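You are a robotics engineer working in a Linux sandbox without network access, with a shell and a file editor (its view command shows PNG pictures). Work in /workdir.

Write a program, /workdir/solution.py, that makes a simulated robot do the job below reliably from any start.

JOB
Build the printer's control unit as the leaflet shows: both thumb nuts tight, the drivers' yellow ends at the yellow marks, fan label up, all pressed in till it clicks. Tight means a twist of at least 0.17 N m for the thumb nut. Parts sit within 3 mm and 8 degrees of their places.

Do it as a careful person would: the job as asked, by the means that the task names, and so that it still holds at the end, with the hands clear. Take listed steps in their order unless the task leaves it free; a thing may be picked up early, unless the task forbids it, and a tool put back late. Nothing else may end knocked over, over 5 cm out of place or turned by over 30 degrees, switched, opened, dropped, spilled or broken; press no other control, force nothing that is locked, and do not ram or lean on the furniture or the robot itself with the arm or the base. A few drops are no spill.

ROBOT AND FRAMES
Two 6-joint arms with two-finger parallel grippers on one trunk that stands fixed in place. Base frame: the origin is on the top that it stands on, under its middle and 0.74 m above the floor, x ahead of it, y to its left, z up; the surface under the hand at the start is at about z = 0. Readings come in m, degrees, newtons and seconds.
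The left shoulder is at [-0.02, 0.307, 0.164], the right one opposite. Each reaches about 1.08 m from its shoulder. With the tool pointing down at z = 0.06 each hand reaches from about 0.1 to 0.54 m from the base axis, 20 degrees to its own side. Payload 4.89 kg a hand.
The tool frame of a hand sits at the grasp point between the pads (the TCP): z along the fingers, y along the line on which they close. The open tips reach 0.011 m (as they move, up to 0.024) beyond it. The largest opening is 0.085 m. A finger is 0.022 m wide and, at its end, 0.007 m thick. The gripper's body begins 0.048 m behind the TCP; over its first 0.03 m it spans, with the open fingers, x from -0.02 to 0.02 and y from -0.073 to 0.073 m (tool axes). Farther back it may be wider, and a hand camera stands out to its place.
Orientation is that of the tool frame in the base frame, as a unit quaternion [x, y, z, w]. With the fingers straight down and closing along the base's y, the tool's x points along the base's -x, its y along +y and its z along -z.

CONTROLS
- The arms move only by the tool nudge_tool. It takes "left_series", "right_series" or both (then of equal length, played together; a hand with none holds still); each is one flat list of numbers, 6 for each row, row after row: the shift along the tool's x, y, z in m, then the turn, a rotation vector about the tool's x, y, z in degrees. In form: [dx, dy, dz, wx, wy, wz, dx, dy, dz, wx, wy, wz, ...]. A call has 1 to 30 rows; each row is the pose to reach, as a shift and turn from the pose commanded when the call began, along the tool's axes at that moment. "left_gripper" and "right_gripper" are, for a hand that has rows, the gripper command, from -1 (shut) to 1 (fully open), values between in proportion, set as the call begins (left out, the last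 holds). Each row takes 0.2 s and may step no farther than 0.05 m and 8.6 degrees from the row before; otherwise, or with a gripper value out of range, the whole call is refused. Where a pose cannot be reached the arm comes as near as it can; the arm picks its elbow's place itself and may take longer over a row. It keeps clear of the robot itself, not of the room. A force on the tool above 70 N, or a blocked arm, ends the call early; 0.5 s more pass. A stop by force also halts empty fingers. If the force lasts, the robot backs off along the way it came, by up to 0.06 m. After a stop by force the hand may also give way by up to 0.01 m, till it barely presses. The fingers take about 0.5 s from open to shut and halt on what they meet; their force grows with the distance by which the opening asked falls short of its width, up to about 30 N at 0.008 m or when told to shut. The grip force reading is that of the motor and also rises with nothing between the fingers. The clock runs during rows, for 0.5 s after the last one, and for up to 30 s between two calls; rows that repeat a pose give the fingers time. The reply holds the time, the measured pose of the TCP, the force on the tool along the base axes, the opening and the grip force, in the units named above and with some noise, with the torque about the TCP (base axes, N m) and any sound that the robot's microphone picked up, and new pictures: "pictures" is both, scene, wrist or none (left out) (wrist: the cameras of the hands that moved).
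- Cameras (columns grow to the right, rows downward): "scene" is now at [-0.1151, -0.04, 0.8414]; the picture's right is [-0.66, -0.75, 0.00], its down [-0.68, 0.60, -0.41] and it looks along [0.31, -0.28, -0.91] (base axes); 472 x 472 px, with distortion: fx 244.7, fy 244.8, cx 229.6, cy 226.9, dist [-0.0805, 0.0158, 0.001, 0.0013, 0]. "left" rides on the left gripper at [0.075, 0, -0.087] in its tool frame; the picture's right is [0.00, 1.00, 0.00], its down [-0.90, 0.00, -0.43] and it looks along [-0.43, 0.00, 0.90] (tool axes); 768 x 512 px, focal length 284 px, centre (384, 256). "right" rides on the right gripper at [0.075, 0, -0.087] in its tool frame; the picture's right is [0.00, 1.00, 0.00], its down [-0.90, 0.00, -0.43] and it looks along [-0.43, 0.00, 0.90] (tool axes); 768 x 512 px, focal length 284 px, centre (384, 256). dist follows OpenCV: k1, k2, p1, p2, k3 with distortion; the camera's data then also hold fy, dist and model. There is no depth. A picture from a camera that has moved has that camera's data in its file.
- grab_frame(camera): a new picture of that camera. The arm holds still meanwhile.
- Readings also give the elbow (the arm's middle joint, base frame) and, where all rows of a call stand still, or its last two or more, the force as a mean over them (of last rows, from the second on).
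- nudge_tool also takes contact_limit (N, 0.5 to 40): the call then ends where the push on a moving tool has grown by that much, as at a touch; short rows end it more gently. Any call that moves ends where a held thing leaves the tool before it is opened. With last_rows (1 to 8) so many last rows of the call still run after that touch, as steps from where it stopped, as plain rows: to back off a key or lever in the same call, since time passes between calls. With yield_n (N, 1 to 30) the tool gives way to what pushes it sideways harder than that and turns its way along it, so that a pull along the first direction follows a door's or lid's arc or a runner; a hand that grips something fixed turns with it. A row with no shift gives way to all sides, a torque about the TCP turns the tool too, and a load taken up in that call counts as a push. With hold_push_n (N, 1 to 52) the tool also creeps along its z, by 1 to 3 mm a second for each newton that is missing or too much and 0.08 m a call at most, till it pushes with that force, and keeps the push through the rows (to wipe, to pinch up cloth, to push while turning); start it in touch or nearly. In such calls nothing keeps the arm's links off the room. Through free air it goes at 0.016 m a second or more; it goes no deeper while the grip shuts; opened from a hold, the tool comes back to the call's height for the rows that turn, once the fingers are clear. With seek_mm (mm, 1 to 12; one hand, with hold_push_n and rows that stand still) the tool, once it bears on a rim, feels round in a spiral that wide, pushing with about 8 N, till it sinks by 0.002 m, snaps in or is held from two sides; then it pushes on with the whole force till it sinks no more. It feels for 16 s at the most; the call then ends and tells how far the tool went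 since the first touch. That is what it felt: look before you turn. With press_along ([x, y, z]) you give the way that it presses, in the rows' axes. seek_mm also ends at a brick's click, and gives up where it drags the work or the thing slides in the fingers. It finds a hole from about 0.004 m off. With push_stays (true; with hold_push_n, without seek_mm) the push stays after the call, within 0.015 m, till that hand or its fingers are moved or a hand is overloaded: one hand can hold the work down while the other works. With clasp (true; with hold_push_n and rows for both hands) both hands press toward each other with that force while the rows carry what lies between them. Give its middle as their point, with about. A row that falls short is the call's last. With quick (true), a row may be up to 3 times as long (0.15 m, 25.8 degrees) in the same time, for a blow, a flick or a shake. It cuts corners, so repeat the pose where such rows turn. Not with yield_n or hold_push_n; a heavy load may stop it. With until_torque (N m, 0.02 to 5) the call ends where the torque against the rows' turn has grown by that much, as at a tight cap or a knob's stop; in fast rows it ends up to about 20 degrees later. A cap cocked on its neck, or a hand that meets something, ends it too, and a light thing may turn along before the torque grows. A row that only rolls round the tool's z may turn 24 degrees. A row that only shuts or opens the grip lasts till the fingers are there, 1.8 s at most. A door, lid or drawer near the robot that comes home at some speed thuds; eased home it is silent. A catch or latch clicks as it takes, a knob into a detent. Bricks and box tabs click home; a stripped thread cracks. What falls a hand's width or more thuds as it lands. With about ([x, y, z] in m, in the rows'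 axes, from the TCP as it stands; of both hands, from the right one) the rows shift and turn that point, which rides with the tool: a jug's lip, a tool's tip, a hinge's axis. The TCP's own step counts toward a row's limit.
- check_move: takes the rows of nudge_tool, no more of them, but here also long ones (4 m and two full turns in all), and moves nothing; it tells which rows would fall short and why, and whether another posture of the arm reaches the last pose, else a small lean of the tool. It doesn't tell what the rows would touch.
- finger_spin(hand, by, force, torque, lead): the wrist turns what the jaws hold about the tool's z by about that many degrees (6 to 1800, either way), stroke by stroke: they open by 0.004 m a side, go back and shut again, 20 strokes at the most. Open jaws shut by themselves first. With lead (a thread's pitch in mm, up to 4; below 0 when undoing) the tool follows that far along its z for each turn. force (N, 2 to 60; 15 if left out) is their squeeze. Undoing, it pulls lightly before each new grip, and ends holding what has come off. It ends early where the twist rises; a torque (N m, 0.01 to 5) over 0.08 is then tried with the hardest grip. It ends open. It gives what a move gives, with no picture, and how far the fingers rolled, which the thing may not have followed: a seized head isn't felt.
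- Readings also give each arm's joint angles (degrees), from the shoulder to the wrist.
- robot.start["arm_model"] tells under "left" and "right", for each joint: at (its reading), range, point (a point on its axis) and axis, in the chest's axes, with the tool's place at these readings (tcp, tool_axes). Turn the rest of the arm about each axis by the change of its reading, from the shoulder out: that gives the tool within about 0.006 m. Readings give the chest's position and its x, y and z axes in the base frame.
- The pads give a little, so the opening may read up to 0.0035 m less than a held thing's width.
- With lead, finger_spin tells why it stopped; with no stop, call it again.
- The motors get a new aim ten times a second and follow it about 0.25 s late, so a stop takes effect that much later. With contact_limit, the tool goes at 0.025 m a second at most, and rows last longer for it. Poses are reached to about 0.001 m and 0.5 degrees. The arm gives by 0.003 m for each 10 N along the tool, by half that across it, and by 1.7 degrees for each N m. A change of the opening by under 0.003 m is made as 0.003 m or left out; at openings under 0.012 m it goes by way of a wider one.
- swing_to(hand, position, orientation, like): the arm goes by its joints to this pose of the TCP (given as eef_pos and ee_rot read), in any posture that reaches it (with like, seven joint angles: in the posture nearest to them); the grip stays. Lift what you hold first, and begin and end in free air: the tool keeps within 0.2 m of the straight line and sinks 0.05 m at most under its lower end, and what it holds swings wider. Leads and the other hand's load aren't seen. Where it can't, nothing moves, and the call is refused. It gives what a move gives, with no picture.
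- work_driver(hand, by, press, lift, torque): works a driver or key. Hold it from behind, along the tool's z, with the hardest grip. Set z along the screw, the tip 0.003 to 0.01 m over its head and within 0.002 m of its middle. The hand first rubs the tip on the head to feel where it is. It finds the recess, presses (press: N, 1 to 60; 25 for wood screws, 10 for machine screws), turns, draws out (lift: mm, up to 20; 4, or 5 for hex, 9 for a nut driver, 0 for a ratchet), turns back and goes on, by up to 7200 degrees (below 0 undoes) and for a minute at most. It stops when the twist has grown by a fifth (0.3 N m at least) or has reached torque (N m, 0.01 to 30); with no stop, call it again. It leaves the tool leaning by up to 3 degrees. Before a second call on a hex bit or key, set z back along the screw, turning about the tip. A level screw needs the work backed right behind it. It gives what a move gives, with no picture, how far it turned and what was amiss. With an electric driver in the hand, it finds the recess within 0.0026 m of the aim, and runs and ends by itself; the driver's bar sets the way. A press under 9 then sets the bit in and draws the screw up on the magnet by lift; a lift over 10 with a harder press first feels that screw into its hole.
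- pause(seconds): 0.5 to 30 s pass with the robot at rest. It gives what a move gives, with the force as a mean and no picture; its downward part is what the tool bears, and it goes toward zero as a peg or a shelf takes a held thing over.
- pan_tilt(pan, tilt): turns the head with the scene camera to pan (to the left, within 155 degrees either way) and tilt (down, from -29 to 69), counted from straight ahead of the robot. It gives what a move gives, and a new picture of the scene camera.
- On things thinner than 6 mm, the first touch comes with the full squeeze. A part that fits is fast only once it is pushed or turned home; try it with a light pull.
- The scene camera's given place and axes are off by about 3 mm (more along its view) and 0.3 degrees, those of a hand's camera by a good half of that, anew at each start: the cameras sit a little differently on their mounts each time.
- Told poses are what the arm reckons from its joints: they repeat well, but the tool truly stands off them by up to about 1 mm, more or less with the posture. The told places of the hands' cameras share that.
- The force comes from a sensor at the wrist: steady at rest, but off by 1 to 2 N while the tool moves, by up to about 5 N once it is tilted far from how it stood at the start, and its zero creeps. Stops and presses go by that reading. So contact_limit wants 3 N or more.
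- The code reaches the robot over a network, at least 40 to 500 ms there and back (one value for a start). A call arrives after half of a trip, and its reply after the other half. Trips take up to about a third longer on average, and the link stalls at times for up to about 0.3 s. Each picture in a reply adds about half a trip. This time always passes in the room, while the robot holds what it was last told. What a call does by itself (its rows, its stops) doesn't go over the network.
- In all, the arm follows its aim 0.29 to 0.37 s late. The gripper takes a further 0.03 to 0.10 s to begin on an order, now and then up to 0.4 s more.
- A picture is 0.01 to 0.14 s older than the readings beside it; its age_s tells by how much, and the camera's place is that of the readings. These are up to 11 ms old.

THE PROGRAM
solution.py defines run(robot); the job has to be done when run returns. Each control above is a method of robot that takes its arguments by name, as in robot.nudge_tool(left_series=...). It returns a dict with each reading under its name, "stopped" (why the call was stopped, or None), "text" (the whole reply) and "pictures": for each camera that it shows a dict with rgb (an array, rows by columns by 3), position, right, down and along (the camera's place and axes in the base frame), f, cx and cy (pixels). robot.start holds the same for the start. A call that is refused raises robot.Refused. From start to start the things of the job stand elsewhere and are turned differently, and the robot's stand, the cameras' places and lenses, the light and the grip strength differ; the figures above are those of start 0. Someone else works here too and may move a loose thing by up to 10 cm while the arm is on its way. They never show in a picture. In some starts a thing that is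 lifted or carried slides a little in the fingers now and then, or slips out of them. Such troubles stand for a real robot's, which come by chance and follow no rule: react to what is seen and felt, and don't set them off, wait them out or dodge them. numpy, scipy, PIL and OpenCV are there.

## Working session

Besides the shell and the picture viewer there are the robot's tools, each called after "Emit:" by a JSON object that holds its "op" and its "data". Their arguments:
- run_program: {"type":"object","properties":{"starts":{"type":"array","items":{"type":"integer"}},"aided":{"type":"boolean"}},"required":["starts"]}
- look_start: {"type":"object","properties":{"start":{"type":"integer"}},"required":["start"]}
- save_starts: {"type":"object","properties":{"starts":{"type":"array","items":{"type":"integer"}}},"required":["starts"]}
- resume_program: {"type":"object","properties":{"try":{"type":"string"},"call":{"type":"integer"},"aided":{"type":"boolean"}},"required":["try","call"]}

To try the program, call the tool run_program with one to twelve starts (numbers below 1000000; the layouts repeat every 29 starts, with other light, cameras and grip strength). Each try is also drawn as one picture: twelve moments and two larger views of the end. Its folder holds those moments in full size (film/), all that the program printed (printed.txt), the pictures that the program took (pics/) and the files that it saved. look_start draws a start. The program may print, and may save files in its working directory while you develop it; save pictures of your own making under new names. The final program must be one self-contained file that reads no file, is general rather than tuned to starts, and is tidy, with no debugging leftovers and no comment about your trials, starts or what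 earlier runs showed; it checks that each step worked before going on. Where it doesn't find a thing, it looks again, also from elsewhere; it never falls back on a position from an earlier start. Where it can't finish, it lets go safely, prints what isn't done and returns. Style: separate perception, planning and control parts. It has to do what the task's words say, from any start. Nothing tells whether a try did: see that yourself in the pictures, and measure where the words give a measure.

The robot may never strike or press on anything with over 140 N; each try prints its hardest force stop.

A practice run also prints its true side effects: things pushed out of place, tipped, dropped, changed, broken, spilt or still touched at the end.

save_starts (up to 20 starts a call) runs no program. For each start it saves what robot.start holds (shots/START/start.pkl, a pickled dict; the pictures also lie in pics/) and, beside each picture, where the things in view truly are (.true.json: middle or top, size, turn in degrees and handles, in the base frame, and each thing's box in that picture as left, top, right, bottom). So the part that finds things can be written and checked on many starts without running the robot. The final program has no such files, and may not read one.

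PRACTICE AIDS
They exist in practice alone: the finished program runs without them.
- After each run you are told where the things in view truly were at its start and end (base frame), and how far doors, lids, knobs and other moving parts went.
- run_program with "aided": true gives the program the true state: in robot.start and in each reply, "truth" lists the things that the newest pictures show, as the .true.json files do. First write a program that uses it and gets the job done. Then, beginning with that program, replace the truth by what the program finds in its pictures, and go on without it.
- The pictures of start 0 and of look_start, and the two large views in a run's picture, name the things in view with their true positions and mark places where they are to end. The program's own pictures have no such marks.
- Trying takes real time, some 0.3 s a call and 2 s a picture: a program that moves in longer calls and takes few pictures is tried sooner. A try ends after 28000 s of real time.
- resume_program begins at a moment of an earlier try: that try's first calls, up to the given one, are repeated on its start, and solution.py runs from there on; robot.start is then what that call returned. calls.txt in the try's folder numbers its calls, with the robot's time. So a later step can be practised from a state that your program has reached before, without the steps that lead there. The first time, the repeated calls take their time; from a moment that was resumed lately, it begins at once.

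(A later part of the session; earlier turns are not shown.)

```bash
cd /workdir && cat src/30_fit.py src/32_camera.py src/34_colour.py
```

```text
# =============================================================================
# Perception: pictures, drawing shapes into them and fitting their poses
# =============================================================================

class Picture:
    """A pinhole picture with the pose of its camera (x right, y down, z along)."""

    def __init__(self, rgb, eye, focal, centre, usable=None):
        self.rgb, self.eye, self.focal, self.centre = rgb, eye, focal, np.asarray(centre, float)
        self.usable = np.ones(rgb.shape[:2], bool) if usable is None else usable
        self.size, self.balance = np.array(rgb.shape[1::-1]), None

    @classmethod
    def from_reply(cls, data):
        rgb, focal, centre = np.asarray(data['rgb']), data['f'], (data['cx'], data['cy'])
        usable = None
        if data.get('dist') is not None:
            lens = np.array([[focal, 0, centre[0]], [0, data.get('fy', focal), centre[1]], [0, 0, 1]])
            ideal = np.array([[focal, 0, centre[0]], [0, focal, centre[1]], [0, 0, 1]])
            u, v = cv2.initUndistortRectifyMap(lens, np.asarray(data['dist'], float), None, ideal,
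                                               rgb.shape[1::-1], cv2.CV_32FC1)
            usable = (u >= 0) & (v >= 0) & (u <= rgb.shape[1] - 1) & (v <= rgb.shape[0] - 1)
            rgb = cv2.remap(rgb, u, v, cv2.INTER_CUBIC, borderMode=cv2.BORDER_REPLICATE)
        eye = pose(data['position'], axes_from(data['along'], np.asarray(data['down'], float)))
        return cls(rgb.astype(np.float32) / 255, eye, focal, np.array(centre) - 0.5, usable)

    def reduced(self, factor):
        if factor == 1:
            return self
        size = self.size // factor
        cut = np.s_[:size[1] * factor, :size[0] * factor]
        rgb = cv2.resize(self.rgb[cut], size, interpolation=cv2.INTER_AREA)
        usable = cv2.resize(self.usable[cut].astype(np.float32), size, interpolation=cv2.INTER_AREA)
        return Picture(rgb, self.eye, self.focal / factor, (self.centre + 0.5) / factor - 0.5, usable > 0.99)

    def project(self, points):
        local = apply(inverse(self.eye), points)
        return self.centre + self.focal * local[..., :2] / np.maximum(local[..., 2:], 5 * MM)

    def rays(self, pixels):
        local = (np.asarray(pixels) - self.centre) / self.focal
        return np.concatenate([local, np.ones_like(local[..., :1])], -1) @ self.eye[:3, :3].T

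    def on_level(self, pixels, z):
        """The points at height z that these pixels show."""
        rays = self.rays(pixels)
        return self.eye[:3, 3] + rays * (z - self.eye[2, 3]) / np.minimum(rays[..., 2:], -1e-3)

    def shows(self, points):
        pixels = np.round(self.project(points)).astype(int)
        inside = np.all((pixels >= 0) & (pixels < self.size), -1)
        pixels = np.clip(pixels, 0, self.size - 1)
        return inside & self.usable[pixels[..., 1], pixels[..., 0]]

    def window(self, shape, frame, margin, clip=True):
        """Left, top, right and bottom of the pixels round a shape."""
        pixels = self.project(apply(frame, shape.vertices))
        low = np.floor(pixels.min(0)).astype(int) - margin
        high = np.ceil(pixels.max(0)).astype(int) + margin + 1
        if clip:
            low, high = np.clip(low, 0, self.size), np.clip(high, 0, self.size)
        return (*low, *high)

    def draw(self, shape, frame, window, fine=1):
        """Shade numbers and inverse depths of a shape, with fine x fine samples a pixel."""
        left, top, right, bottom = window
        size = np.array([right - left, bottom - top]) * fine
        shades, nearness = np.zeros(size[::-1], np.uint16), np.zeros(size[::-1], np.float32)
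        local = inverse(self.eye) @ frame
        points, normals = apply(local, shape.vertices), shape.normals @ local[:3, :3].T
        offsets = np.sum(normals * apply(local, shape.anchors), 1)
        focal, centre = self.focal * fine, (self.centre - (left, top) + 0.5) * fine - 0.5
        near = 1 / np.maximum(points[:, 2], 5 * MM)
        pixels = centre + focal * points[:, :2] * near[:, None]
        columns = ((np.arange(size[0]) - centre[0]) / focal).astype(np.float32)
        rows = ((np.arange(size[1]) - centre[1]) / focal).astype(np.float32)[:, None]
        for index in np.flatnonzero(offsets < -1e-4):
            face = shape.faces[index]
            corners = pixels[face]
            u0, v0 = np.maximum(corners.min(0), 0).astype(int)
            u1, v1 = np.minimum(corners.max(0) + 2, size).astype(int)
            if u1 <= u0 or v1 <= v0:
                continue
            inside = np.zeros((v1 - v0, u1 - u0), np.uint8)
            cv2.fillConvexPoly(inside, np.round((corners - (u0, v0)) * 16).astype(np.int32), 1, shift=4)
            a, b, c = (normals[index] / offsets[index]).tolist()
            plane = np.minimum(a * columns[u0:u1] + (b * rows[v0:v1] + c), float(near[face].max()))
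            front = (plane > nearness[v0:v1, u0:u1]) & (inside > 0)
            nearness[v0:v1, u0:u1][front] = plane[front]
            shades[v0:v1, u0:u1][front] = shape.shade_of[index]
        return shades, nearness

    def covered_by(self, shape, frame, margin):
        """The pixels that show a shape or lie within a margin of it."""
        shades, _ = self.draw(shape, frame, (0, 0, *self.size))
        return cv2.dilate(shades, disc(margin)) > 0

    def without(self, shape, frame):
        """The picture with a shape left out."""
        picture = Picture(self.rgb, self.eye, self.focal, self.centre, self.usable & ~self.covered_by(shape, frame, 4))
        picture.balance = self.balance
        return picture

    def behind(self, spheres):
        """The pixels that are hidden by spheres, given as rows of (x, y, z, radius)."""
        rays = self.rays(np.moveaxis(np.indices(self.size // 4), 0, -1) * 4 + 1.5)
        offsets = spheres[:, :3] - self.eye[:3, 3]
        tangents = np.sqrt(np.maximum(np.sum(offsets ** 2, 1) - spheres[:, 3] ** 2, 1e-6))
        hidden = np.any(rays @ offsets.T > np.linalg.norm(rays, axis=2, keepdims=True) * tangents, 2)
        return cv2.resize(np.uint8(hidden.T), self.size, interpolation=cv2.INTER_NEAREST) > 0


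def blur(image, sigma):
    return cv2.GaussianBlur(image, (0, 0), sigma, borderType=cv2.BORDER_REPLICATE)


def local_mean(image, weight, sigma):
    return blur(image * weight[..., None], sigma) / (blur(weight, sigma)[..., None] + 1e-12)


class Overlay:
    """A shape drawn over a picture, each shade in the colour that the picture has there."""
    FINE, SOFTNESS, DETAIL = 3, 1.05, 3.0

    def __init__(self, picture, shape, frame):
        self.picture, self.shape = picture, shape
        self.window = left, top, right, bottom = picture.window(shape, frame, 9)
        self.empty = min(right - left, bottom - top) < 12
        if self.empty:
            return
        self.seen = blur(picture.rgb[top:bottom, left:right], 0.6)
        self.usable = picture.usable[top:bottom, left:right].astype(np.float32)
        fine, nearness = picture.draw(shape, frame, self.window, self.FINE)
        middle = np.s_[self.FINE // 2::self.FINE, self.FINE // 2::self.FINE]
        self.shades = fine[middle]
        self.nearness = cv2.dilate(np.ascontiguousarray(nearness[middle]), np.ones((5, 5)))
        self.active = (self.nearness > 0) & (self.usable > 0)
        self.empty = self.active.sum() < 30
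        if self.empty:
            return
        outside = self.usable * (self.nearness == 0)
        self.ground = local_mean(self.seen, outside + np.float32(1e-4) * self.usable, 2.5)
        self.colours = np.zeros((len(shape.materials), 3), np.float32)
        self.colours += self._shade_means(self.seen)
        for _ in range(2):
            self.colours = np.clip(self.colours + self._shade_means(self.seen - self.paint(fine)), 0, 1)
        self.painted = self.paint(fine)
        self.residual = self.detail(self.seen - self.painted)[self.active]

    def _shade_means(self, image):
        shades, weight, count = self.shades.ravel(), self.usable.ravel(), len(self.colours)
        sums = [np.bincount(shades, image[..., i].ravel() * weight, count) for i in range(3)]
        area = np.bincount(shades, weight, count)
        fallback = image[self.active].mean(0)
        return ((np.column_stack(sums) + 0.01 * fallback) / (area[:, None] + 0.01)).astype(np.float32)

    def paint(self, fine):
        table = np.zeros((len(self.colours), 4), np.float32)
        table[1:, :3], table[0, 3] = self.colours[1:], 1
        layers = cv2.resize(np.take(table, fine, 0), self.seen.shape[1::-1], interpolation=cv2.INTER_AREA)
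        layers = blur(layers, self.SOFTNESS)
        return layers[..., :3] + layers[..., 3:] * self.ground

    def detail(self, image):
        return image - local_mean(image, self.usable + np.float32(1e-4), self.DETAIL)

    def likeness(self):
        """How well the drawn edges match those in the picture, from -1 to 1."""
        if self.empty:
            return 0.0
        seen, painted = self.detail(self.seen)[self.active], self.detail(self.painted)[self.active]
        return float(np.sum(seen * painted) / np.sqrt(np.sum(seen ** 2) * np.sum(painted ** 2) + 1e-12))

    def slopes(self, twists, centre):
        """How the drawing changes under each of these twists of the shape."""
        rows, columns = np.nonzero(self.active)
        pixels = np.column_stack([columns + self.window[0], rows + self.window[1]])
        points = self.picture.eye[:3, 3] + self.picture.rays(pixels) / self.nearness[self.active][:, None]
        along_u = cv2.Sobel(self.painted, -1, 1, 0, ksize=1, scale=0.5)[self.active]
        along_v = cv2.Sobel(self.painted, -1, 0, 1, ksize=1, scale=0.5)[self.active]
        change, out = np.zeros_like(self.seen), []
        for twist in twists:
            moved = points + 1e-5 * (twist[:3] + np.cross(twist[3:], points - centre))
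            flow = (self.picture.project(moved) - pixels) / 1e-5
            change[self.active] = -along_u * flow[:, :1] - along_v * flow[:, 1:]
            out.append(self.detail(change)[self.active].ravel())
        return np.column_stack(out).astype(float)

    def weights(self):
        size = np.sum(self.residual ** 2, 1)
        scale = max(2.5 * np.mean(size), 1e-5)
        return np.repeat(1 / (scale + size), 3)


def freedoms(rotation, shifts, turns):
    """Twists along and about three axes, each as large as is to be expected (mm, degrees)."""
    twists = np.zeros((6, 6))
    twists[:3, :3] = (rotation * shifts).T * MM
    twists[3:, 3:] = (rotation * turns).T * DEG
    return twists[np.any(twists, 1)]


ON_TABLE = freedoms(np.eye(3), (8, 8, 0), (0, 0, 12))
ON_SUPPORT = freedoms(np.eye(3), (8, 8, 1.5), (0.15, 0.15, 12))


def fit_pose(shape, pictures, guess, twists, reductions=(2, 1), rounds=6):
    """Move a shape along the given twists till its edges lie on those in the pictures.

    Returns the pose and its likeness.
    """
    centre, amounts, frame, overlays = apply(guess, shape.centre), np.zeros(len(twists)), guess, []
    for factor in reductions:
        views = [picture.reduced(factor) for picture in pictures]
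        for _ in range(rounds):
            overlays = [Overlay(view, shape, frame) for view in views]
            normal, pull, sweep = np.eye(len(twists)), -amounts, 0.0
            for overlay in overlays:
                if not overlay.empty:
                    slopes = overlay.slopes(twists, centre)
                    weighted = slopes.T * overlay.weights() / 4
                    normal, pull = normal + weighted @ slopes, pull + weighted @ overlay.residual.ravel()
            step = 1.3 * np.linalg.solve(normal, pull)
            amounts = amounts + step
            before, frame = frame, twisted(guess, amounts @ twists, centre)
            for view in views:
                moves = view.project(apply(frame, shape.vertices)) - view.project(apply(before, shape.vertices))
                sweep = max(sweep, np.abs(moves).max())
            if sweep < 0.08:
                break
    return frame, float(np.mean([overlay.likeness() for overlay in overlays]))


def disc(radius):
    return cv2.getStructuringElement(cv2.MORPH_ELLIPSE, (2 * radius + 1, 2 * radius + 1))


class HandCamera:
    """Where a hand camera truly sits on its gripper, as told by the pads in its picture."""

    def __init__(self, picture, tool, gap):
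        self.balance, told_mount = WhiteBalance(), inverse(tool) @ picture.eye
        picture.usable = ~picture.covered_by(linkage_shape(gap), tool @ SIDEWAYS, 0)
        twists = freedoms(tool[:3, :3], (2, 2, 2), (0, 0, 0))
        pads, self.likeness = fit_pose(pads_shape(gap), [picture], tool @ FACE_ON, twists, (3, 2, 1))
        self.error = inverse(picture.eye) @ (tool @ FACE_ON) @ inverse(pads) @ picture.eye
        self.mount = told_mount @ self.error

    def corrected(self, picture, tool, gap, spheres):
        """The picture with its camera's true place, and with the gripper and these spheres left out."""
        picture.eye = picture.eye @ self.error
        picture.usable = ~(picture.covered_by(linkage_shape(gap), tool @ SIDEWAYS, 4)
                           | picture.covered_by(pads_shape(gap), tool @ FACE_ON, 2) | picture.behind(spheres))
        picture.balance = self.balance
        self.balance.learn(picture)
        return picture


# =============================================================================
# Perception: colours, and searching for parts by them
# =============================================================================

class Colour(namedtuple('Colour', 'red blue light saturation hue shading')):
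    """Two opponent chromas, the log of the lightness, and three spreads."""

    def density(self, tones):
        axis = unit((self.red, self.blue)).tolist()
        red, blue, light = tones[..., 0] - self.red, tones[..., 1] - self.blue, tones[..., 2] - self.light
        squares = (((red * axis[0] + blue * axis[1]) / self.saturation) ** 2
                   + ((blue * axis[0] - red * axis[1]) / self.hue) ** 2 + (light / self.shading) ** 2)
        return np.exp(-np.minimum(squares, 80) / 2) / ((2 * np.pi) ** 1.5 * self.saturation * self.hue * self.shading)


MAT = Colour(-0.25, 0.11, -0.95, 0.025, 0.02, 0.2)
TABLE_COLOURS = (MAT, Colour(-0.22, 0.08, -1.3, 0.03, 0.025, 0.25), Colour(-0.17, 0.04, -1.65, 0.04, 0.03, 0.35),
                 Colour(0.25, -0.155, -0.52, 0.05, 0.02, 0.1), Colour(0.35, -0.22, -0.82, 0.04, 0.02, 0.17),
                 Colour(0.39, -0.245, -1.3, 0.045, 0.02, 0.3), Colour(0.28, -0.105, -1.12, 0.055, 0.016, 0.25))
MATERIAL_COLOURS = {
    'black': Colour(0.01, -0.01, -2.2, 0.12, 0.1, 0.65), 'white': Colour(0.01, -0.01, -0.45, 0.06, 0.045, 0.35),
    'steel': Colour(0.01, -0.01, -0.95, 0.07, 0.05, 0.5), 'brass': Colour(0.39, -0.37, -1.25, 0.24, 0.05, 0.45),
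    'yellow': Colour(0.53, -0.6, -0.9, 0.25, 0.05, 0.35), 'copper': Colour(0.29, -0.25, -1.25, 0.25, 0.13, 0.5),
    'orange': Colour(0.9, -0.29, -1.25, 0.3, 0.06, 0.4), 'red': Colour(1.3, -0.07, -1.35, 0.3, 0.05, 0.35),
    'green': Colour(-0.35, -0.43, -1.4, 0.15, 0.06, 0.55), 'pcb': Colour(-0.37, -0.42, -1.8, 0.24, 0.1, 0.45),
    'blue': Colour(-0.66, 0.57, -1.25, 0.18, 0.05, 0.4), 'navy': Colour(-0.6, 0.52, -1.15, 0.25, 0.07, 0.6),
    'purple': Colour(-0.07, 0.41, -1.15, 0.15, 0.08, 0.45)}
ANY_COLOUR = 0.1


def tones_of(rgb):
    red, green, blue = np.moveaxis(rgb * np.float32((1, 1, 1.07)), -1, 0)
    light = (red + green + blue) / 3 + 0.03
    return np.stack([0.87 * (red - (green + blue) / 2) / light, 0.75 * (blue - green) / light, np.log(light)], -1)


def table_density(tones):
    return sum(colour.density(tones) for colour in TABLE_COLOURS) / len(TABLE_COLOURS)


class WhiteBalance:
    """The colour cast of a camera, taken from the picture that has shown most of the mat."""

    def __init__(self):
        self.cast, self.support = np.zeros(3, np.float32), 50

    def learn(self, picture):
        offsets = (tones_of(picture.rgb[::6, ::6])[picture.usable[::6, ::6]] - MAT[:3]) * (1, 1, 0)
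        cast = np.zeros(3)
        for radius in (0.11, 0.08, 0.05, 0.04, 0.03):
            near = np.linalg.norm(offsets - cast, axis=1) < radius
            cast = offsets[near].sum(0) / max(near.sum(), 1)
        if near.sum() > self.support:
            self.cast, self.support = np.float32(cast), near.sum()


class Colouring:
    """What the colours of a picture's pixels say they show."""

    def __init__(self, picture):
        self.picture, self.known = picture, {}
        self.tones = tones_of(blur(picture.rgb, 0.5)) - picture.balance.cast
        sample = self.tones[picture.usable][::37]
        exposures = np.linspace(-0.5, 0.5, 11)
        fits = [np.log(table_density(sample - UP * exposure) + ANY_COLOUR).sum() - 50 * abs(exposure)
                for exposure in exposures]
        self.tones[..., 2] -= exposures[np.argmax(fits)]
        self.table = table_density(self.tones)
        self.anything = (0.2 * self.table + ANY_COLOUR
                         + sum(colour.density(self.tones) for colour in MATERIAL_COLOURS.values()) / 16)

    def evidence(self, material):
        """The log odds of each pixel for a material against all else; for the table they are at most 0."""
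        if material not in self.known:
            if material in MATERIAL_COLOURS:
                odds = np.log((MATERIAL_COLOURS[material].density(self.tones) + ANY_COLOUR / 4) / self.anything)
                odds = np.clip(odds, np.where(self.table > 4 * ANY_COLOUR, -2.5, -1.2), 2)
            else:
                odds = np.clip(np.log((self.table + 1e-9) / self.anything), -1.8, 0)
            self.known[material] = np.float32(odds * self.picture.usable)
        return self.known[material]

    def bare(self):
        """The pixels that surely show bare table."""
        bare = np.uint8((self.table > 4 * ANY_COLOUR) & self.picture.usable)
        bare = cv2.morphologyEx(cv2.medianBlur(bare, 3), cv2.MORPH_OPEN, disc(3))
        return cv2.erode(cv2.dilate(bare, disc(2)), disc(3)) > 0

    def scores(self, shape, frame, shifts):
        """The evidence for a shape with bare table round it, in square metres, at each shift."""
        picture, centre = self.picture, apply(frame, shape.centre)
        window = picture.window(shape, frame, 5)
        if min(window[2] - window[0], window[3] - window[1]) < 8:
            return np.zeros(len(shifts))
        shades, _ = picture.draw(shape, frame, window)
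        near = cv2.dilate(shades, disc(4)) > 0
        stride = int(np.sqrt(near.sum() / 450)) + 1
        rows, columns = np.nonzero(near[::stride, ::stride])
        shades = shades[rows * stride, columns * stride]
        moves = np.round(picture.project(centre + shifts) - picture.project(centre)).astype(int)
        columns = np.clip(columns[:, None] * stride + window[0] + moves[:, 0], 0, picture.size[0] - 1)
        rows = np.clip(rows[:, None] * stride + window[1] + moves[:, 1], 0, picture.size[1] - 1)
        pixels, materials = rows * picture.size[0] + columns, shape.materials[shades]
        total = sum(self.evidence(material).take(pixels[materials == material]).sum(0) for material in set(materials))
        return total * (stride * apply(inverse(picture.eye), centre)[2] / picture.focal) ** 2

    def match(self, shape, frame):
        """How well a shape's colours agree with the picture, and how much of the table round it
        is bare; both up to 1."""
        picture = self.picture
        rim = int(9 * MM * picture.focal / distance(picture.eye, frame)) + 3
        left, top, right, bottom = window = picture.window(shape, frame, rim)
        if min(right - left, bottom - top) < 8:
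            return 0.0, 0.0
        cut = np.s_[top:bottom, left:right]
        shades, usable = picture.draw(shape, frame, window)[0], picture.usable[cut]
        values = [self.evidence(material)[cut][(shape.materials == material)[shades] & usable]
                  for material in set(shape.materials) & set(MATERIAL_COLOURS)]
        weight = sum(np.sqrt(len(value)) for value in values)
        agreement = sum(value.sum() / np.sqrt(max(len(value), 1)) for value in values) / (2 * weight + 10)
        around = (cv2.dilate(shades, disc(rim)) > 0) & (cv2.dilate(shades, disc(2)) == 0) & usable
        shown = min(1.3 * np.sum(usable & (shades > 0)) / (np.sum(shades > 0) + 1), 1)
        return shown * agreement, shown * np.sum(self.table[cut][around] > ANY_COLOUR) / (around.sum() + 1)


class Sighting(namedtuple('Sighting', 'kind frame likeness agreement bareness')):
    @property
    def worth(self):
        upside_down = self.frame[2, 2] < -0.5
        return self.likeness + self.agreement + self.bareness - 0.2 * upside_down


def likely_poses(kind, colourings, place, reach, count):
    """The resting poses near a place (x, y, z) for which the colours speak most."""
    steps = np.linspace(-reach, reach, 2 * int(min(reach / (1.7 * MM), 8)) + 1)
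    shifts = np.array([(x, y, 0) for x in steps for y in steps])
    found = []
    for rest in kind.rests:
        period = 2 * np.pi / (len(kind.twins) if rest[2, 2] > 0.99 else 1)
        options = []
        for yaw in np.arange(0, period - 1e-6, (10 if kind.is_large else 20) * DEG):
            frame = flat_pose(*place, yaw) @ rest
            frame[:2, 3] += place[:2] - apply(frame, kind.shape.centre)[:2]
            scores = sum(colouring.scores(kind.shape, frame, shifts) for colouring in colourings)
            options.append((scores.max(), shifted(frame, shifts[np.argmax(scores)])))
        found += [option for i, option in enumerate(options)
                  if option[0] >= max(options[i - 1][0], options[(i + 1) % len(options)][0])]
    return [frame for _, frame in sorted(found, key=lambda option: -option[0])[:count]]


def sight(kind, colourings, guess):
    """Fit a part from a guess, and judge the result by its edges and its colours."""
    pictures = [colouring.picture for colouring in colourings]
    size = max(kind.shape.radius * p.focal / distance(p.eye, guess) for p in pictures)
    twists = ON_SUPPORT if kind.is_large else ON_TABLE
    frame, likeness = fit_pose(kind.marks, pictures, guess, twists, [f for f in (4, 2) if size > 11 * f] + [1])
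    return Sighting(kind, frame, likeness, *np.mean([c.match(kind.shape, frame) for c in colourings], 0))


def search(kind, colourings, place, reach, count=4):
    """The best sighting of a part near a place."""
    sightings = [sight(kind, colourings, frame) for frame in likely_poses(kind, colourings, place, reach, count)]
    return max(sightings, key=lambda sighting: sighting.worth)
```

```bash
cd /workdir && cat src/38_survey.py src/40_scene.py
```

```text
# =============================================================================
# Perception: a map of the table and of the parts on it
# =============================================================================

MAP_LOW, MAP_CELL, MAP_SHAPE = np.array([-0.3, -1.2]), 4 * MM, (290, 480)
MAP_POINTS = MAP_LOW + (np.moveaxis(np.indices(MAP_SHAPE), 0, -1) + 0.5) * MAP_CELL
WORK_LOW, WORK_HIGH = np.array([-0.02, -1.0]), np.array([0.72, 0.5])
LEVELS = np.array([0, 7, 14, 22, 32, 45, 60, 80, 100, 130, 160, 200, 240, 280]) * MM
OVERHANG, WALL_HEIGHT, LEAFLET_SLOPE = 3, 1.0, 2.1


def inside_work_area(points, margin=0.0):
    return np.all((points[..., :2] > WORK_LOW + margin) & (points[..., :2] < WORK_HIGH - margin), -1)


def unsurveyed_heights():
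    """Heights to keep above before anything is seen: low things, then leaflets, then the wall."""
    return np.float32(np.interp(MAP_POINTS[..., 0], (0.48, 0.66, 0.685, 0.69), (0.07, 0.27, 0.27, WALL_HEIGHT)))


def onto_map(picture, image, z):
    """An image of a picture's size, as it falls on the map at height z; zero outside the view."""
    cells = np.array([[0, MAP_CELL, MAP_POINTS[0, 0, 0]], [MAP_CELL, 0, MAP_POINTS[0, 0, 1]], [0, 0, z], [0, 0, 1]])
    local = inverse(picture.eye)[:3] @ cells
    lens = np.array([[picture.focal, 0, picture.centre[0]], [0, picture.focal, picture.centre[1]], [0, 0, 1]])
    warped = cv2.warpPerspective(image, lens @ local, MAP_SHAPE[::-1], flags=cv2.INTER_NEAREST | cv2.WARP_INVERSE_MAP)
    depth = local[2, 0] * np.arange(MAP_SHAPE[1]) + local[2, 1] * np.arange(MAP_SHAPE[0])[:, None] + local[2, 2]
    return warped * (depth > 0.02)


def at_all_levels(picture, mask):
    return np.array([onto_map(picture, np.uint8(mask), z) for z in LEVELS]) > 0


def footprint(shape, frame, margin):
    cells = (apply(frame, shape.vertices)[:, :2] - MAP_POINTS[0, 0]) / MAP_CELL
    mask = cv2.fillConvexPoly(np.zeros(MAP_SHAPE, np.uint8), cv2.convexHull(np.int32(cells[:, ::-1] * 16)), 1, shift=4)
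    return cv2.dilate(mask, disc(round(margin / MAP_CELL))) > 0


class Survey:
    """What pictures from several sides tell: space in front of bare table is free."""

    def __init__(self, colourings):
        self.colourings = colourings
        self.free = np.zeros((len(LEVELS), *MAP_SHAPE), bool)
        self.seen = np.zeros(MAP_SHAPE, bool)
        for colouring in colourings:
            self.carve(colouring)
        depths, bare = MAP_POINTS[:, 0, 0], self.free[0, :, inside_work_area(MAP_POINTS).any(0)].sum(0)
        ended = (depths > 0.68) & (bare <= 0.6 * np.interp(0.66, depths, bare))
        self.wall = depths[ended].min(initial=0.76)

    def carve(self, colouring):
        self.free |= at_all_levels(colouring.picture, colouring.bare())
        self.seen |= onto_map(colouring.picture, np.uint8(colouring.picture.usable), 0) > 0

    def explain(self, things):
        """Take known things off the map, with the space that only they hide."""
        hidden, other = np.zeros_like(self.free), np.zeros_like(self.free)
        for colouring in self.colourings:
            picture = colouring.picture
            covered = np.zeros_like(picture.usable)
            for thing in things:
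                if picture.shows(apply(thing.frame, thing.kind.shape.vertices)).any():
                    covered |= picture.covered_by(thing.kind.shape, thing.frame, 5)
            hidden |= at_all_levels(picture, covered)
            other |= at_all_levels(picture, picture.usable & ~covered)
        self.free |= hidden & ~other
        for thing in things:
            self.free |= footprint(thing.kind.shape, thing.frame, 8 * MM)

    def is_taken(self, point, radius):
        return np.any(~self.free[1] & (np.linalg.norm(MAP_POINTS - point[:2], axis=2) < radius))

    def heights(self):
        """How high unknown things may stand. The only tall ones are leaflets, which lean back."""
        taken = ~self.free
        taken[:OVERHANG] = np.logical_or.accumulate(taken[OVERHANG - 1::-1], 0)[::-1]
        heights = np.append(LEVELS, LEVELS[-1])[np.logical_and.accumulate(taken, 0).sum(0)]
        heights = np.where(self.seen, heights, np.minimum(heights, unsurveyed_heights()))
        heights = np.where(MAP_POINTS[..., 0] < 0.45, np.minimum(heights, 0.1), heights)
        heights[MAP_POINTS[..., 0] < WORK_LOW[0]] = 0
        heights = cv2.morphologyEx(np.float32(heights), cv2.MORPH_OPEN, np.ones((3, 3)))
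        heights = np.maximum(heights, cv2.morphologyEx(heights * (heights > 0.11), cv2.MORPH_CLOSE, disc(8)))
        depths = MAP_POINTS[..., 0] - np.maximum.accumulate(np.where(heights > 0, MAP_LOW[0], MAP_POINTS[..., 0]), 0)
        heights = np.float32(np.where(heights > 0.11, np.minimum(heights, 0.025 + LEAFLET_SLOPE * depths), heights))
        heights[MAP_POINTS[..., 0] > self.wall] = WALL_HEIGHT
        return heights

    def hints(self, kind):
        """The middles of the heaps that have a part's size; those first that have most of its
        colour and stand free."""
        shares, views = np.zeros(MAP_SHAPE), np.full(MAP_SHAPE, 0.01)
        for colouring in self.colourings:
            shares += onto_map(colouring.picture, np.float32(colouring.evidence(kind.colour) > 0), LEVELS[1])
            views += onto_map(colouring.picture, np.float32(colouring.picture.usable), LEVELS[1])
        taken = np.uint8(~self.free[:OVERHANG].all(0) & self.seen & inside_work_area(MAP_POINTS))
        sizes, found = np.sort(kind.shape.high - kind.shape.low), []
        for neck in (2, 4, 6):
            labels, _ = ndimage.label(ndimage.binary_opening(taken, np.ones((neck, neck))))
            for cells in ndimage.value_indices(labels, ignore_value=0).values():
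                centre, sides, _ = cv2.minAreaRect(np.float32(MAP_POINTS[cells]))
                share = np.mean(shares[cells] / views[cells])
                if (0.5 * sizes[2] < max(sides) + MAP_CELL < 1.15 * sizes[2] + 30 * MM and share > 0.03
                        and min(sides) < 1.15 * sizes[1] + 25 * MM
                        and all(np.linalg.norm(centre - place[:2]) > 0.4 * sizes[2] for _, place in found)):
                    heap = np.zeros(MAP_SHAPE, np.uint8)
                    heap[cells] = 1
                    ring = cv2.dilate(heap, disc(4)) > cv2.dilate(heap, disc(2))
                    found.append((share * np.mean(self.free[:OVERHANG, ring]) ** 4, np.append(centre, 0)))
        return [place for _, place in sorted(found, key=lambda entry: -entry[0])]

    def views(self, kind, place):
        """The pictures that show a place best."""
        around = place + 0.7 * kind.shape.radius * np.vstack([np.eye(3)[:2], -np.eye(3)[:2], np.zeros(3)])
        worth = [colouring.picture.shows(around).mean() ** 2 / np.linalg.norm(colouring.picture.eye[:3, 3] - place)
                 for colouring in self.colourings]
        return [self.colourings[i] for i in np.argsort(worth)[::-1][:3] if worth[i] > 0.4 * max(worth)]

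    def sightings(self, kind, count):
        reach = np.clip(0.3 * kind.shape.radius, 7 * MM, 25 * MM)
        return [search(kind, self.views(kind, place), place, reach, 2)
                for place in self.hints(kind)[:count] if self.views(kind, place)]


class Thing:
    def __init__(self, kind, frame):
        self.kind, self.frame = kind, frame

    @property
    def centre(self):
        return apply(self.frame, self.kind.shape.centre)


def is_convincing(sighting):
    return sighting.likeness > (0.4 if sighting.kind.is_large else 0.55) and sighting.agreement > 0 and sighting.worth > 1.6


class Scene:
    """What is known of the table: the unit as far as it is built, loose parts and other things."""

    def __init__(self):
        self.survey, self.clutter = None, unsurveyed_heights()
        self.unit, self.done, self.loose, self.guesses = None, [], [], {}

    def remap(self, pictures):
        """Start anew from pictures of the whole table; tells whether the chassis is in them."""
        self.survey, self.loose, self.guesses = Survey([Colouring(picture) for picture in pictures]), [], {}
        self.unit = None
        for kind in (unit_kind(self.done), BOARD, BRIDGE):
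            best = next(iter(self.candidates(kind)), None)
            if best and best.worth > 1.9 - 0.3 * (self.unit is None):
                self.guesses[kind].remove(best)
                self.add(Thing(kind, best.frame))
        self.clutter = self.survey.heights()
        return self.unit is not None

    def candidates(self, kind):
        """Sightings from afar that haven't been looked at closely yet, the best first."""
        if kind not in self.guesses:
            wanted = kind not in KIT or sum(step.kind is kind for step in self.done) < KIT.count(kind)
            self.guesses[kind] = sorted(self.survey.sightings(kind, 10) if wanted else [], key=lambda s: -s.worth)
        return [guess for guess in self.guesses[kind] if guess.worth > 1.1
                and self.survey.is_taken(apply(guess.frame, kind.shape.centre), kind.shape.radius / 2)]

    def add(self, thing):
        if thing.kind in KIT:
            self.loose.append(thing)
        else:
            self.unit = thing
        self.survey.explain([thing])
        self.clutter = self.survey.heights()

    def learn(self, picture):
        colouring = Colouring(picture)
        self.survey.carve(colouring)
        self.clutter = self.survey.heights()
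        return colouring

    def seat(self, step):
        return self.unit.frame @ BOARD_ON_CHASSIS @ step.seat

    def tick_off(self, step):
        self.done.append(step)
        self.unit.kind = unit_kind(self.done)

    def terrain(self, without=None):
        things = self.loose + [self.unit] * (self.unit is not None)
        return Terrain(self.clutter, [thing for thing in things if thing is not without])

    def refit_unit(self, picture):
        """Fit the unit from where it was last seen; tells whether it is still about there."""
        guess = flat_pose(*self.unit.frame[:2, 3], 0.5 * MM, yaw_of(self.unit.frame))
        frame, likeness = fit_pose(self.unit.kind.marks, [picture], guess, ON_SUPPORT, (4, 2, 1), 5)
        if likeness > 0.42:
            self.unit.frame = frame
        return likeness > 0.42


def fit_in_hand(kind, picture, tool, guess):
    """How a part sits in the tool frame; it can only slide and turn between the pads."""
    twists = freedoms(tool[:3, :3], (1.5, 0.3, 1.5), (0.5, 3, 0.5))
    frame, likeness = fit_pose(kind.marks, [picture], tool @ guess, twists, (4, 2, 1) if kind.is_large else (2, 1))
    return inverse(tool) @ frame, likeness
```

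```bash
cd /workdir && cat src/50_planning.py
```

```text
# =============================================================================
# Planning: free space, grasps, transfers and routes
# =============================================================================

class Terrain:
    """How high the things on the table stand, as maps that are grown by various radii."""
    FINE = MAP_CELL / 4

    def __init__(self, clutter, things):
        drawn = np.zeros(np.multiply(clutter.shape, 4), np.float32)
        tops = []
        for thing in things:
            for piece in thing.kind.shape.pieces:
                corners = apply(thing.frame, [(x, y, z) for z in (piece.z0, piece.z1) for x, y in piece.outline])
                tops.append((corners[:, 2].max(), (corners[:, :2] - MAP_LOW) / self.FINE - 0.5))
        for top, cells in sorted(tops, key=lambda entry: entry[0]):
            cv2.fillConvexPoly(drawn, cv2.convexHull(np.int32(cells[:, ::-1] * 16)), float(top), shift=4)
        fine = np.maximum(drawn, cv2.resize(clutter, drawn.shape[::-1], interpolation=cv2.INTER_NEAREST))
        self.coarse = cv2.dilate(fine, np.ones((4, 4)), anchor=(0, 0))[::4, ::4].copy()
        self.maps = {'pads': (fine, self.FINE), 'body': (cv2.dilate(fine, np.ones((11, 11))), self.FINE),
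                     'travel': (np.maximum(cv2.dilate(self.coarse, disc(5)), 40 * MM), MAP_CELL),
                     'links': (cv2.dilate(self.coarse, disc(15)), MAP_CELL)}

    def room(self, points, layer):
        """How far the lowest of these points is above a map."""
        heights, cell = self.maps[layer]
        cells = np.clip((points[:, :2] - MAP_LOW) / cell, 0, np.subtract(heights.shape, 1)).astype(int)
        return float(np.min(points[:, 2] - heights[cells[:, 0], cells[:, 1]]))

    def room_at_work(self, tool, gap):
        pads, body = gripper_points(round(gap / MM))
        return min(self.room(apply(tool, pads), 'pads') - 0.3 * MM, self.room(apply(tool, body), 'body') - 2.5 * MM)

    def room_in_travel(self, tool, points):
        return self.room(apply(tool, points), 'travel') - 15 * MM

    def lifted(self, tool, points):
        """The pose, raised if these points of the tool are too low for travel."""
        return shifted(tool, UP * max(-self.room_in_travel(tool, points), 0))

    def room_for_links(self, spheres):
        links = np.vstack(spheres[1:3])
        return self.room(links[:, :3] - UP * links[:, 3:], 'links')

    def free_spots(self, radius, near, count):
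        """Places with bare table all round, spread out and the nearest to a point first."""
        room = ndimage.distance_transform_edt(self.coarse < 1 * MM) * MAP_CELL
        cells = np.argwhere(room > radius)
        points = MAP_LOW + (cells + 0.5) * MAP_CELL
        cost = np.linalg.norm(points - near, axis=1) - 4 * np.minimum(room[tuple(cells.T)], radius + 0.05)
        cost[~inside_work_area(points, 0.05)] = np.inf
        spots = []
        while len(spots) < count and len(cost) and np.isfinite(cost.min()):
            spots.append(points[np.argmin(cost)])
            cost[np.linalg.norm(points - spots[-1], axis=1) < 0.07] = np.inf
        return spots


SIDE_WALL = 0.615
CAMERA_POST = np.array([(-0.09, 0, z, 0.085) for z in np.arange(0, 0.9, 0.06)] + [(0, 0, 0, 0.06), (0.05, 0, 0, 0.055)])


def sphere_room(a, b):
    return np.min(np.linalg.norm(a[:, None, :3] - b[:, :3], axis=2) - a[:, 3:] - b[:, 3])


def clear_of_robot(spheres, other_arm):
    """Whether an arm keeps clear of itself, the camera post, the other arm and the side wall."""
    (trunk, _, wrist, hand), arm = spheres, np.vstack(spheres)
    return (np.max(arm[:, 1] + arm[:, 3]) < SIDE_WALL and sphere_room(trunk, np.vstack([wrist, hand])) > 0
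            and sphere_room(arm, CAMERA_POST) > 0 and sphere_room(arm, other_arm) > 0.02)


Grasp = namedtuple('Grasp', 'frame width area')
SIDE_ROOM, RELEASE_ROOM, HOVER = 4 * MM, 2.5 * MM, 40 * MM


def pad_position(kind, handle, approach, floors):
    """Fingertip positions, the best first, at which a pad covers much of a handle, keeps above
    the floors (up, level) and misses the rest of the part; with the area covered."""
    axis, plane = handle.axis, [1 - handle.axis, 2]
    basis = np.array([approach[plane], (-approach[2], approach[plane[0]])])

    def grid(low, high, steps):
        return np.stack(np.meshgrid(*np.linspace(low, high, steps).T), -1).reshape(-1, 2)

    def covered(points, margin):
        along, across = np.moveaxis(np.float32(points @ basis.T) - np.float32(tips @ basis.T)[:, None], -1, 0)
        along, across = along - margin, np.abs(across) - PAD_WIDTH / 2 - margin
        return (along < 0) & (across < 0) & (along + across < -0.6 * PAD_CORNER)

    low, high = handle.low[plane], handle.high[plane]
    tips = grid(low - 10 * MM, high + 10 * MM, 56)
    for up, level in floors:
        tips = tips[tips @ up[plane] + np.min(pad_outline(0) @ basis @ up[plane]) > level]
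    for piece in kind.shape.pieces:
        a, b = np.append(piece.outline.min(0), piece.z0), np.append(piece.outline.max(0), piece.z1)
        if any(a[axis] < end and b[axis] > start for start, end in (
                (handle.low[axis] - 15 * MM, handle.low[axis] - 0.3 * MM),
                (handle.high[axis] + 0.3 * MM, handle.high[axis] + 15 * MM))):
            tips = tips[~covered(grid(a[plane], b[plane], 9), 1 * MM).any(1)]
    if not len(tips):
        return []
    area = covered(grid(low + (high - low) / 24, high - (high - low) / 24, 12), 0).mean(1) * np.prod(high - low)
    depth, offset = basis @ (tips - (low + high) / 2).T
    ample = min(np.prod(high - low), 3.5e-4)
    order = np.argsort(-1.2 * np.minimum(area / ample, 1) + 8 * depth + 12 * np.abs(offset))
    return [(tips[i], area[i]) for i in order[:150:3] if area[i] > min(30 * MM ** 2, 0.2 * ample)]


def pierces(shape, points):
    """Whether any of the points lies in or next to one of a shape's pieces."""
    low = np.array([(*piece.outline.min(0), piece.z0) for piece in shape.pieces]) - 2 * MM
    high = np.array([(*piece.outline.max(0), piece.z1) for piece in shape.pieces]) + 2 * MM
    near = points[np.all((points > low.min(0)) & (points < high.max(0)), 1)][:, None]
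    return bool(np.any(np.all((near > low) & (near < high), 2)))


@functools.cache
def grasps_between(kind, source, target):
    """Grasps that suit a part on two floors, each given as (up in the part's frame, level)."""
    floors = [(np.array(up), level) for up, level in (source, target)]
    found = []
    for handle in kind.handles:
        closing = np.eye(3)[handle.axis]
        first, second = (up for up, _ in floors)
        swing = np.arctan2(np.cross(first, second) @ closing, first @ second)
        if max(abs(first @ closing), abs(second @ closing)) > 0.05 or abs(swing) > 130 * DEG:
            continue
        tilts = (np.array([0, 20, -20, 35, -35]) * DEG if abs(swing) < 10 * DEG
                 else swing - np.sign(swing) * np.array([28, 35, 42, 49, 56]) * DEG)
        width = handle.high[handle.axis] - handle.low[handle.axis]
        body = gripper_points(round((width + 2 * SIDE_ROOM) / MM))[1]
        for tilt in tilts:
            approach = -turn(handle.axis, tilt) @ first
            positions = pad_position(kind, handle, approach, floors)
            for flip in (1, -1):
                for position, area in positions:
                    tip = (handle.low + handle.high) / 2
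                    tip[[1 - handle.axis, 2]] = position
                    frame = pose(tip - approach * fingertip_reach(width), axes_from(approach, flip * closing))
                    points = apply(frame, body)
                    if all(np.min(points @ up) > level + 2 * MM for up, level in floors) and not pierces(kind.shape, points):
                        found.append(Grasp(frame, width, area))
                        break
    if kind is NUT and found and floors[0][0][2] > 0.99:
        found = [grasp._replace(frame=twin @ grasp.frame) for grasp in found for twin in kind.twins[:6]]
    return found


def table_floor(kind, frame):
    """The floor that the table makes under a part, raised by a little room for the fingers."""
    up = np.round(frame[2, :3], 2)
    up = unit(max(((rest @ twin)[2, :3] for rest in kind.rests for twin in kind.twins), key=up.dot))
    thickness = np.ptp(kind.shape.vertices @ up)
    return tuple(np.round(up, 4)), round(np.min(kind.shape.vertices @ up) + min(0.14 * thickness, 1.5 * MM), 5)


def lean_of(tool):
    return np.arccos(np.clip(-tool[2, 2], -1, 1))


Transfer = namedtuple('Transfer', 'arm grasp target final short cost')


class TransferPlanner:
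    """Finds the next pick and place that brings a part nearer to its seat. A part that can't go
    there at once is set down in between, turned or stood up, or where the other arm reaches it."""
    HEADINGS = np.arange(12) * 30 * DEG

    def __init__(self, arms, terrain, kind, seat):
        self.arms, self.terrain, self.kind, self.seat = arms, terrain, kind, seat
        self.known = {}

    def room(self, arm, tool, gap):
        """The room under an arm that works at this pose; -inf where it can't get there from above."""
        key = arm.name, tool.round(5).tobytes(), gap
            self.known[key] = -np.inf
            low, high = (arm.chain.solve(shifted(tool, UP * lift), 6 * DEG) for lift in (0, 2 * HOVER))
            if low is not None and high is not None and np.abs(high - low).max() < 45 * DEG:
                room, spheres = self.terrain.room_at_work(tool, gap), arm.chain.spheres(low)
                if (room > -self.kind.travel and self.terrain.room_for_links(spheres) > 0
                        and all(clear_of_robot(s, arm.other.parked) for s in (spheres, arm.chain.spheres(high)))):
                    self.known[key] = room

    def picks(self, source, floor):
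        for grasp in grasps_between(self.kind, table_floor(self.kind, source), floor):
            for arm in self.arms:
                if self.room(arm, source @ grasp.frame, grasp.width + 2 * SIDE_ROOM) >= 0:
                    yield arm, grasp

    def strain(self, grasp, *places):
        """A cost for small contact areas and for leaning."""
        return 25 * MM ** 2 / grasp.area + 0.4 * max(lean_of(place @ grasp.frame) for place in places)

    def into_seat(self, source):
        found = []
        for arm, grasp in self.picks(source, ((0, 0, 1), self.kind.floor)):
            for twin in self.kind.twins:
                target = self.seat @ twin
                short = max(-self.room(arm, target @ grasp.frame, grasp.width + 2 * RELEASE_ROOM), 0)
                if self.kind is NUT and lean_of(target @ grasp.frame) > 2 * DEG:
                    continue
                if short <= (self.kind.travel - 3.5 * MM if self.kind in PRESSED_KINDS else 0):
                    cost = self.strain(grasp, source, target) + lean_of(target @ grasp.frame) + 0.3 * (short > 0)
                    found.append(Transfer(arm, grasp, target, True, short, cost))
        return sorted(found, key=lambda transfer: transfer.cost)

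    def via_table(self, source, spots, stops):
        """Transfers to the table from which the seat takes at most `stops` more set-downs."""
        options = []
        for rest in self.kind.firm_rests:
            for twin in self.kind.twins[:4]:
                for arm, grasp in self.picks(source, table_floor(self.kind, rest @ twin)):
                    options.append((self.strain(grasp, source, rest @ twin), arm, grasp, rest @ twin))
        options.sort(key=lambda option: option[0])
        for spot in spots:
            found = []
            for cost, arm, grasp, rest in options:
                for heading in self.HEADINGS:
                    target = flat_pose(*spot, 0, heading) @ rest
                    if self.room(arm, target @ grasp.frame, grasp.width + 2 * SIDE_ROOM) >= 0:
                        onward = self.cost_to_go(target, spots, stops)
                        turning = 0.1 * angle_between(source, target)
                        found.append(Transfer(arm, grasp, target, False, 0, cost + onward + turning))
            yield from sorted((t for t in found if np.isfinite(t.cost)), key=lambda transfer: transfer.cost)[:3]

    def cost_to_go(self, source, spots, stops):
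        key = source.round(4).tobytes(), stops
            nearby = sorted(spots, key=lambda spot: np.linalg.norm(spot - source[:2, 3]))[:1]
            onward = self.via_table(source, nearby, stops - 1) if stops else iter(self.into_seat(source))
            self.known[key] = getattr(next(onward, None), 'cost', np.inf)

    def transfers(self, source):
        """Next transfers, those with the fewest set-downs first."""
        yield from self.into_seat(source)
        between = (2 * source[:2, 3] + self.seat[:2, 3]) / 3
        spots = self.terrain.free_spots(self.kind.shape.radius + 15 * MM, between, 10)
        for stops in (0, 1):
            yield from self.via_table(source, spots, stops)


PRESSED_KINDS = DRIVER, RADIO, RELAY, TERMINAL, RED_FUSE, BLUE_FUSE


def upper_envelope(values):
    """The lowest concave sequence that is nowhere under the values."""
    out = np.array(values, float)
    for i, j in itertools.combinations(range(len(out)), 2):
        out[i:j + 1] = np.maximum(out[i:j + 1], np.linspace(values[i], values[j], j - i + 1))
    return out


def plan_route(chain, start, goal, terrain, points, other_arm):
    """Tool poses from over the start to over the goal, straight or round the arm's base, and
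    lifted where they have to be; or None. The points stand for the hand and what it holds."""
    def sweep(first, last, straight):
        count = int(np.max(np.abs(last - first) * (3, 3, 3, 2, 2, 1)) / (9 * DEG)) + 2
        tools = [chain.tool(q) for q in np.linspace(first, last, count)]
        line = np.linspace(tools[0][:3, 3], tools[-1][:3, 3], count)
        return [pose(position, tool[:3, :3]) for position, tool in zip(line, tools)] if straight else tools

    def lift_for(tool):
        q = chain.solve(tool)
        links = terrain.room_for_links(chain.spheres(q)) - 10 * MM if q is not None else 0
        return max(-terrain.room_in_travel(tool, points), -links, 0)

    def lifted(tools):
        lifts = upper_envelope([lift_for(tool) for tool in tools])
        tools = [shifted(tool, UP * lift) for tool, lift in zip(tools, lifts)]
        joints = [chain.solve(tool) for tool in tools]
        if any(q is None for q in joints) or np.abs(np.diff(joints, axis=0)).max() > 30 * DEG:
            return None
        return tools if all(clear_of_robot(chain.spheres(q), other_arm) for q in joints[1:-1]) else None

    first, last = (chain.solve(shifted(tool, UP * lift_for(tool))) for tool in (start, goal))
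    if first is None or last is None:
        return None
    middle = (first + last) / 2
    detours = [np.array([heading, lift * DEG, elbow * DEG, (lift + elbow) * DEG, 90 * DEG, middle[5]])
               for lift, elbow in ((-5, 115), (-15, 110), (5, 95), (-5, 85)) for heading in (middle[0], 0)]
    routes = itertools.chain(
        (sweep(first, last, straight) for straight in (True, False)),
        (sweep(first, detour, straight) + sweep(detour, last, straight)[1:]
         for detour in detours for straight in (True, False)))
    return next(filter(None, map(lifted, routes)), None)


def hand_points(gap, load=None):
    points = np.vstack(gripper_points(round(gap / MM)))[::3]
    return points if load is None else np.vstack([points, load])


def hand_pose(position, heading, tilt=0.0):
    """The fingers pointing down; at heading 0 the camera is on the robot's side."""
    return pose(position, turn(2, heading) @ np.diag([-1.0, 1, -1]) @ turn(1, tilt))


SURVEY_VIEWS = [(name, hand_pose((x, y, 0.3), heading * DEG, tilt * DEG)) for name, x, y, heading, tilt in (
    ('left', 0.5, 0.0, 0, 0), ('left', 0.2, 0.0, 0, 0), ('left', 0.3, 0.1, -90, 20), ('left', 0.5, 0.2, 45, 20),
    ('right', 0.4, -0.2, 45, 20), ('right', 0.4, -0.5, -45, 20), ('right', 0.4, -0.7, -45, 20),
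    ('right', 0.5, -0.8, 45, 20), ('right', 0.3, -0.9, -90, 20))]


def views_of(point, reach, arms, terrain, avoid=None):
    """(arm, tool) from which a camera sees a point from about this far above, the handiest first.
    With `avoid`, the camera keeps away from that position."""
    options = []
    for arm, heading, tilt, slant in itertools.product(arms, np.arange(12) * 30 * DEG, (0, 25, -25), (12, 28)):
        tool = hand_pose((0, 0, 0), heading, tilt * DEG)
        ray = tool[:3, :3] @ turn(1, -slant * DEG)[:, 2]
        tool = shifted(tool, point - reach * ray - apply(tool, arm.camera.mount[:3, 3]))
        q = arm.chain.solve(tool, 8 * DEG)
        if q is not None and (avoid is None or np.linalg.norm(point - reach * ray - avoid) > 0.4 * reach):
            lift = max(-terrain.room_in_travel(tool, hand_points(FULL_GAP)), 0)
            cost = 2 * np.arccos(-ray[2]) + 0.01 * abs(tilt) + 25 * lift + 0.3 * np.abs(q - arm.joints).max()
            options.append((cost + 0.5 * (not arm.other.is_parked()), arm, shifted(tool, UP * lift)))
    for _, arm, tool in sorted(options, key=lambda option: option[0]):
        q = arm.chain.solve(tool, 8 * DEG)
        if q is not None and terrain.room_for_links(arm.chain.spheres(q)) > 0:
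            if clear_of_robot(arm.chain.spheres(q), arm.other.parked):
                yield arm, tool
```

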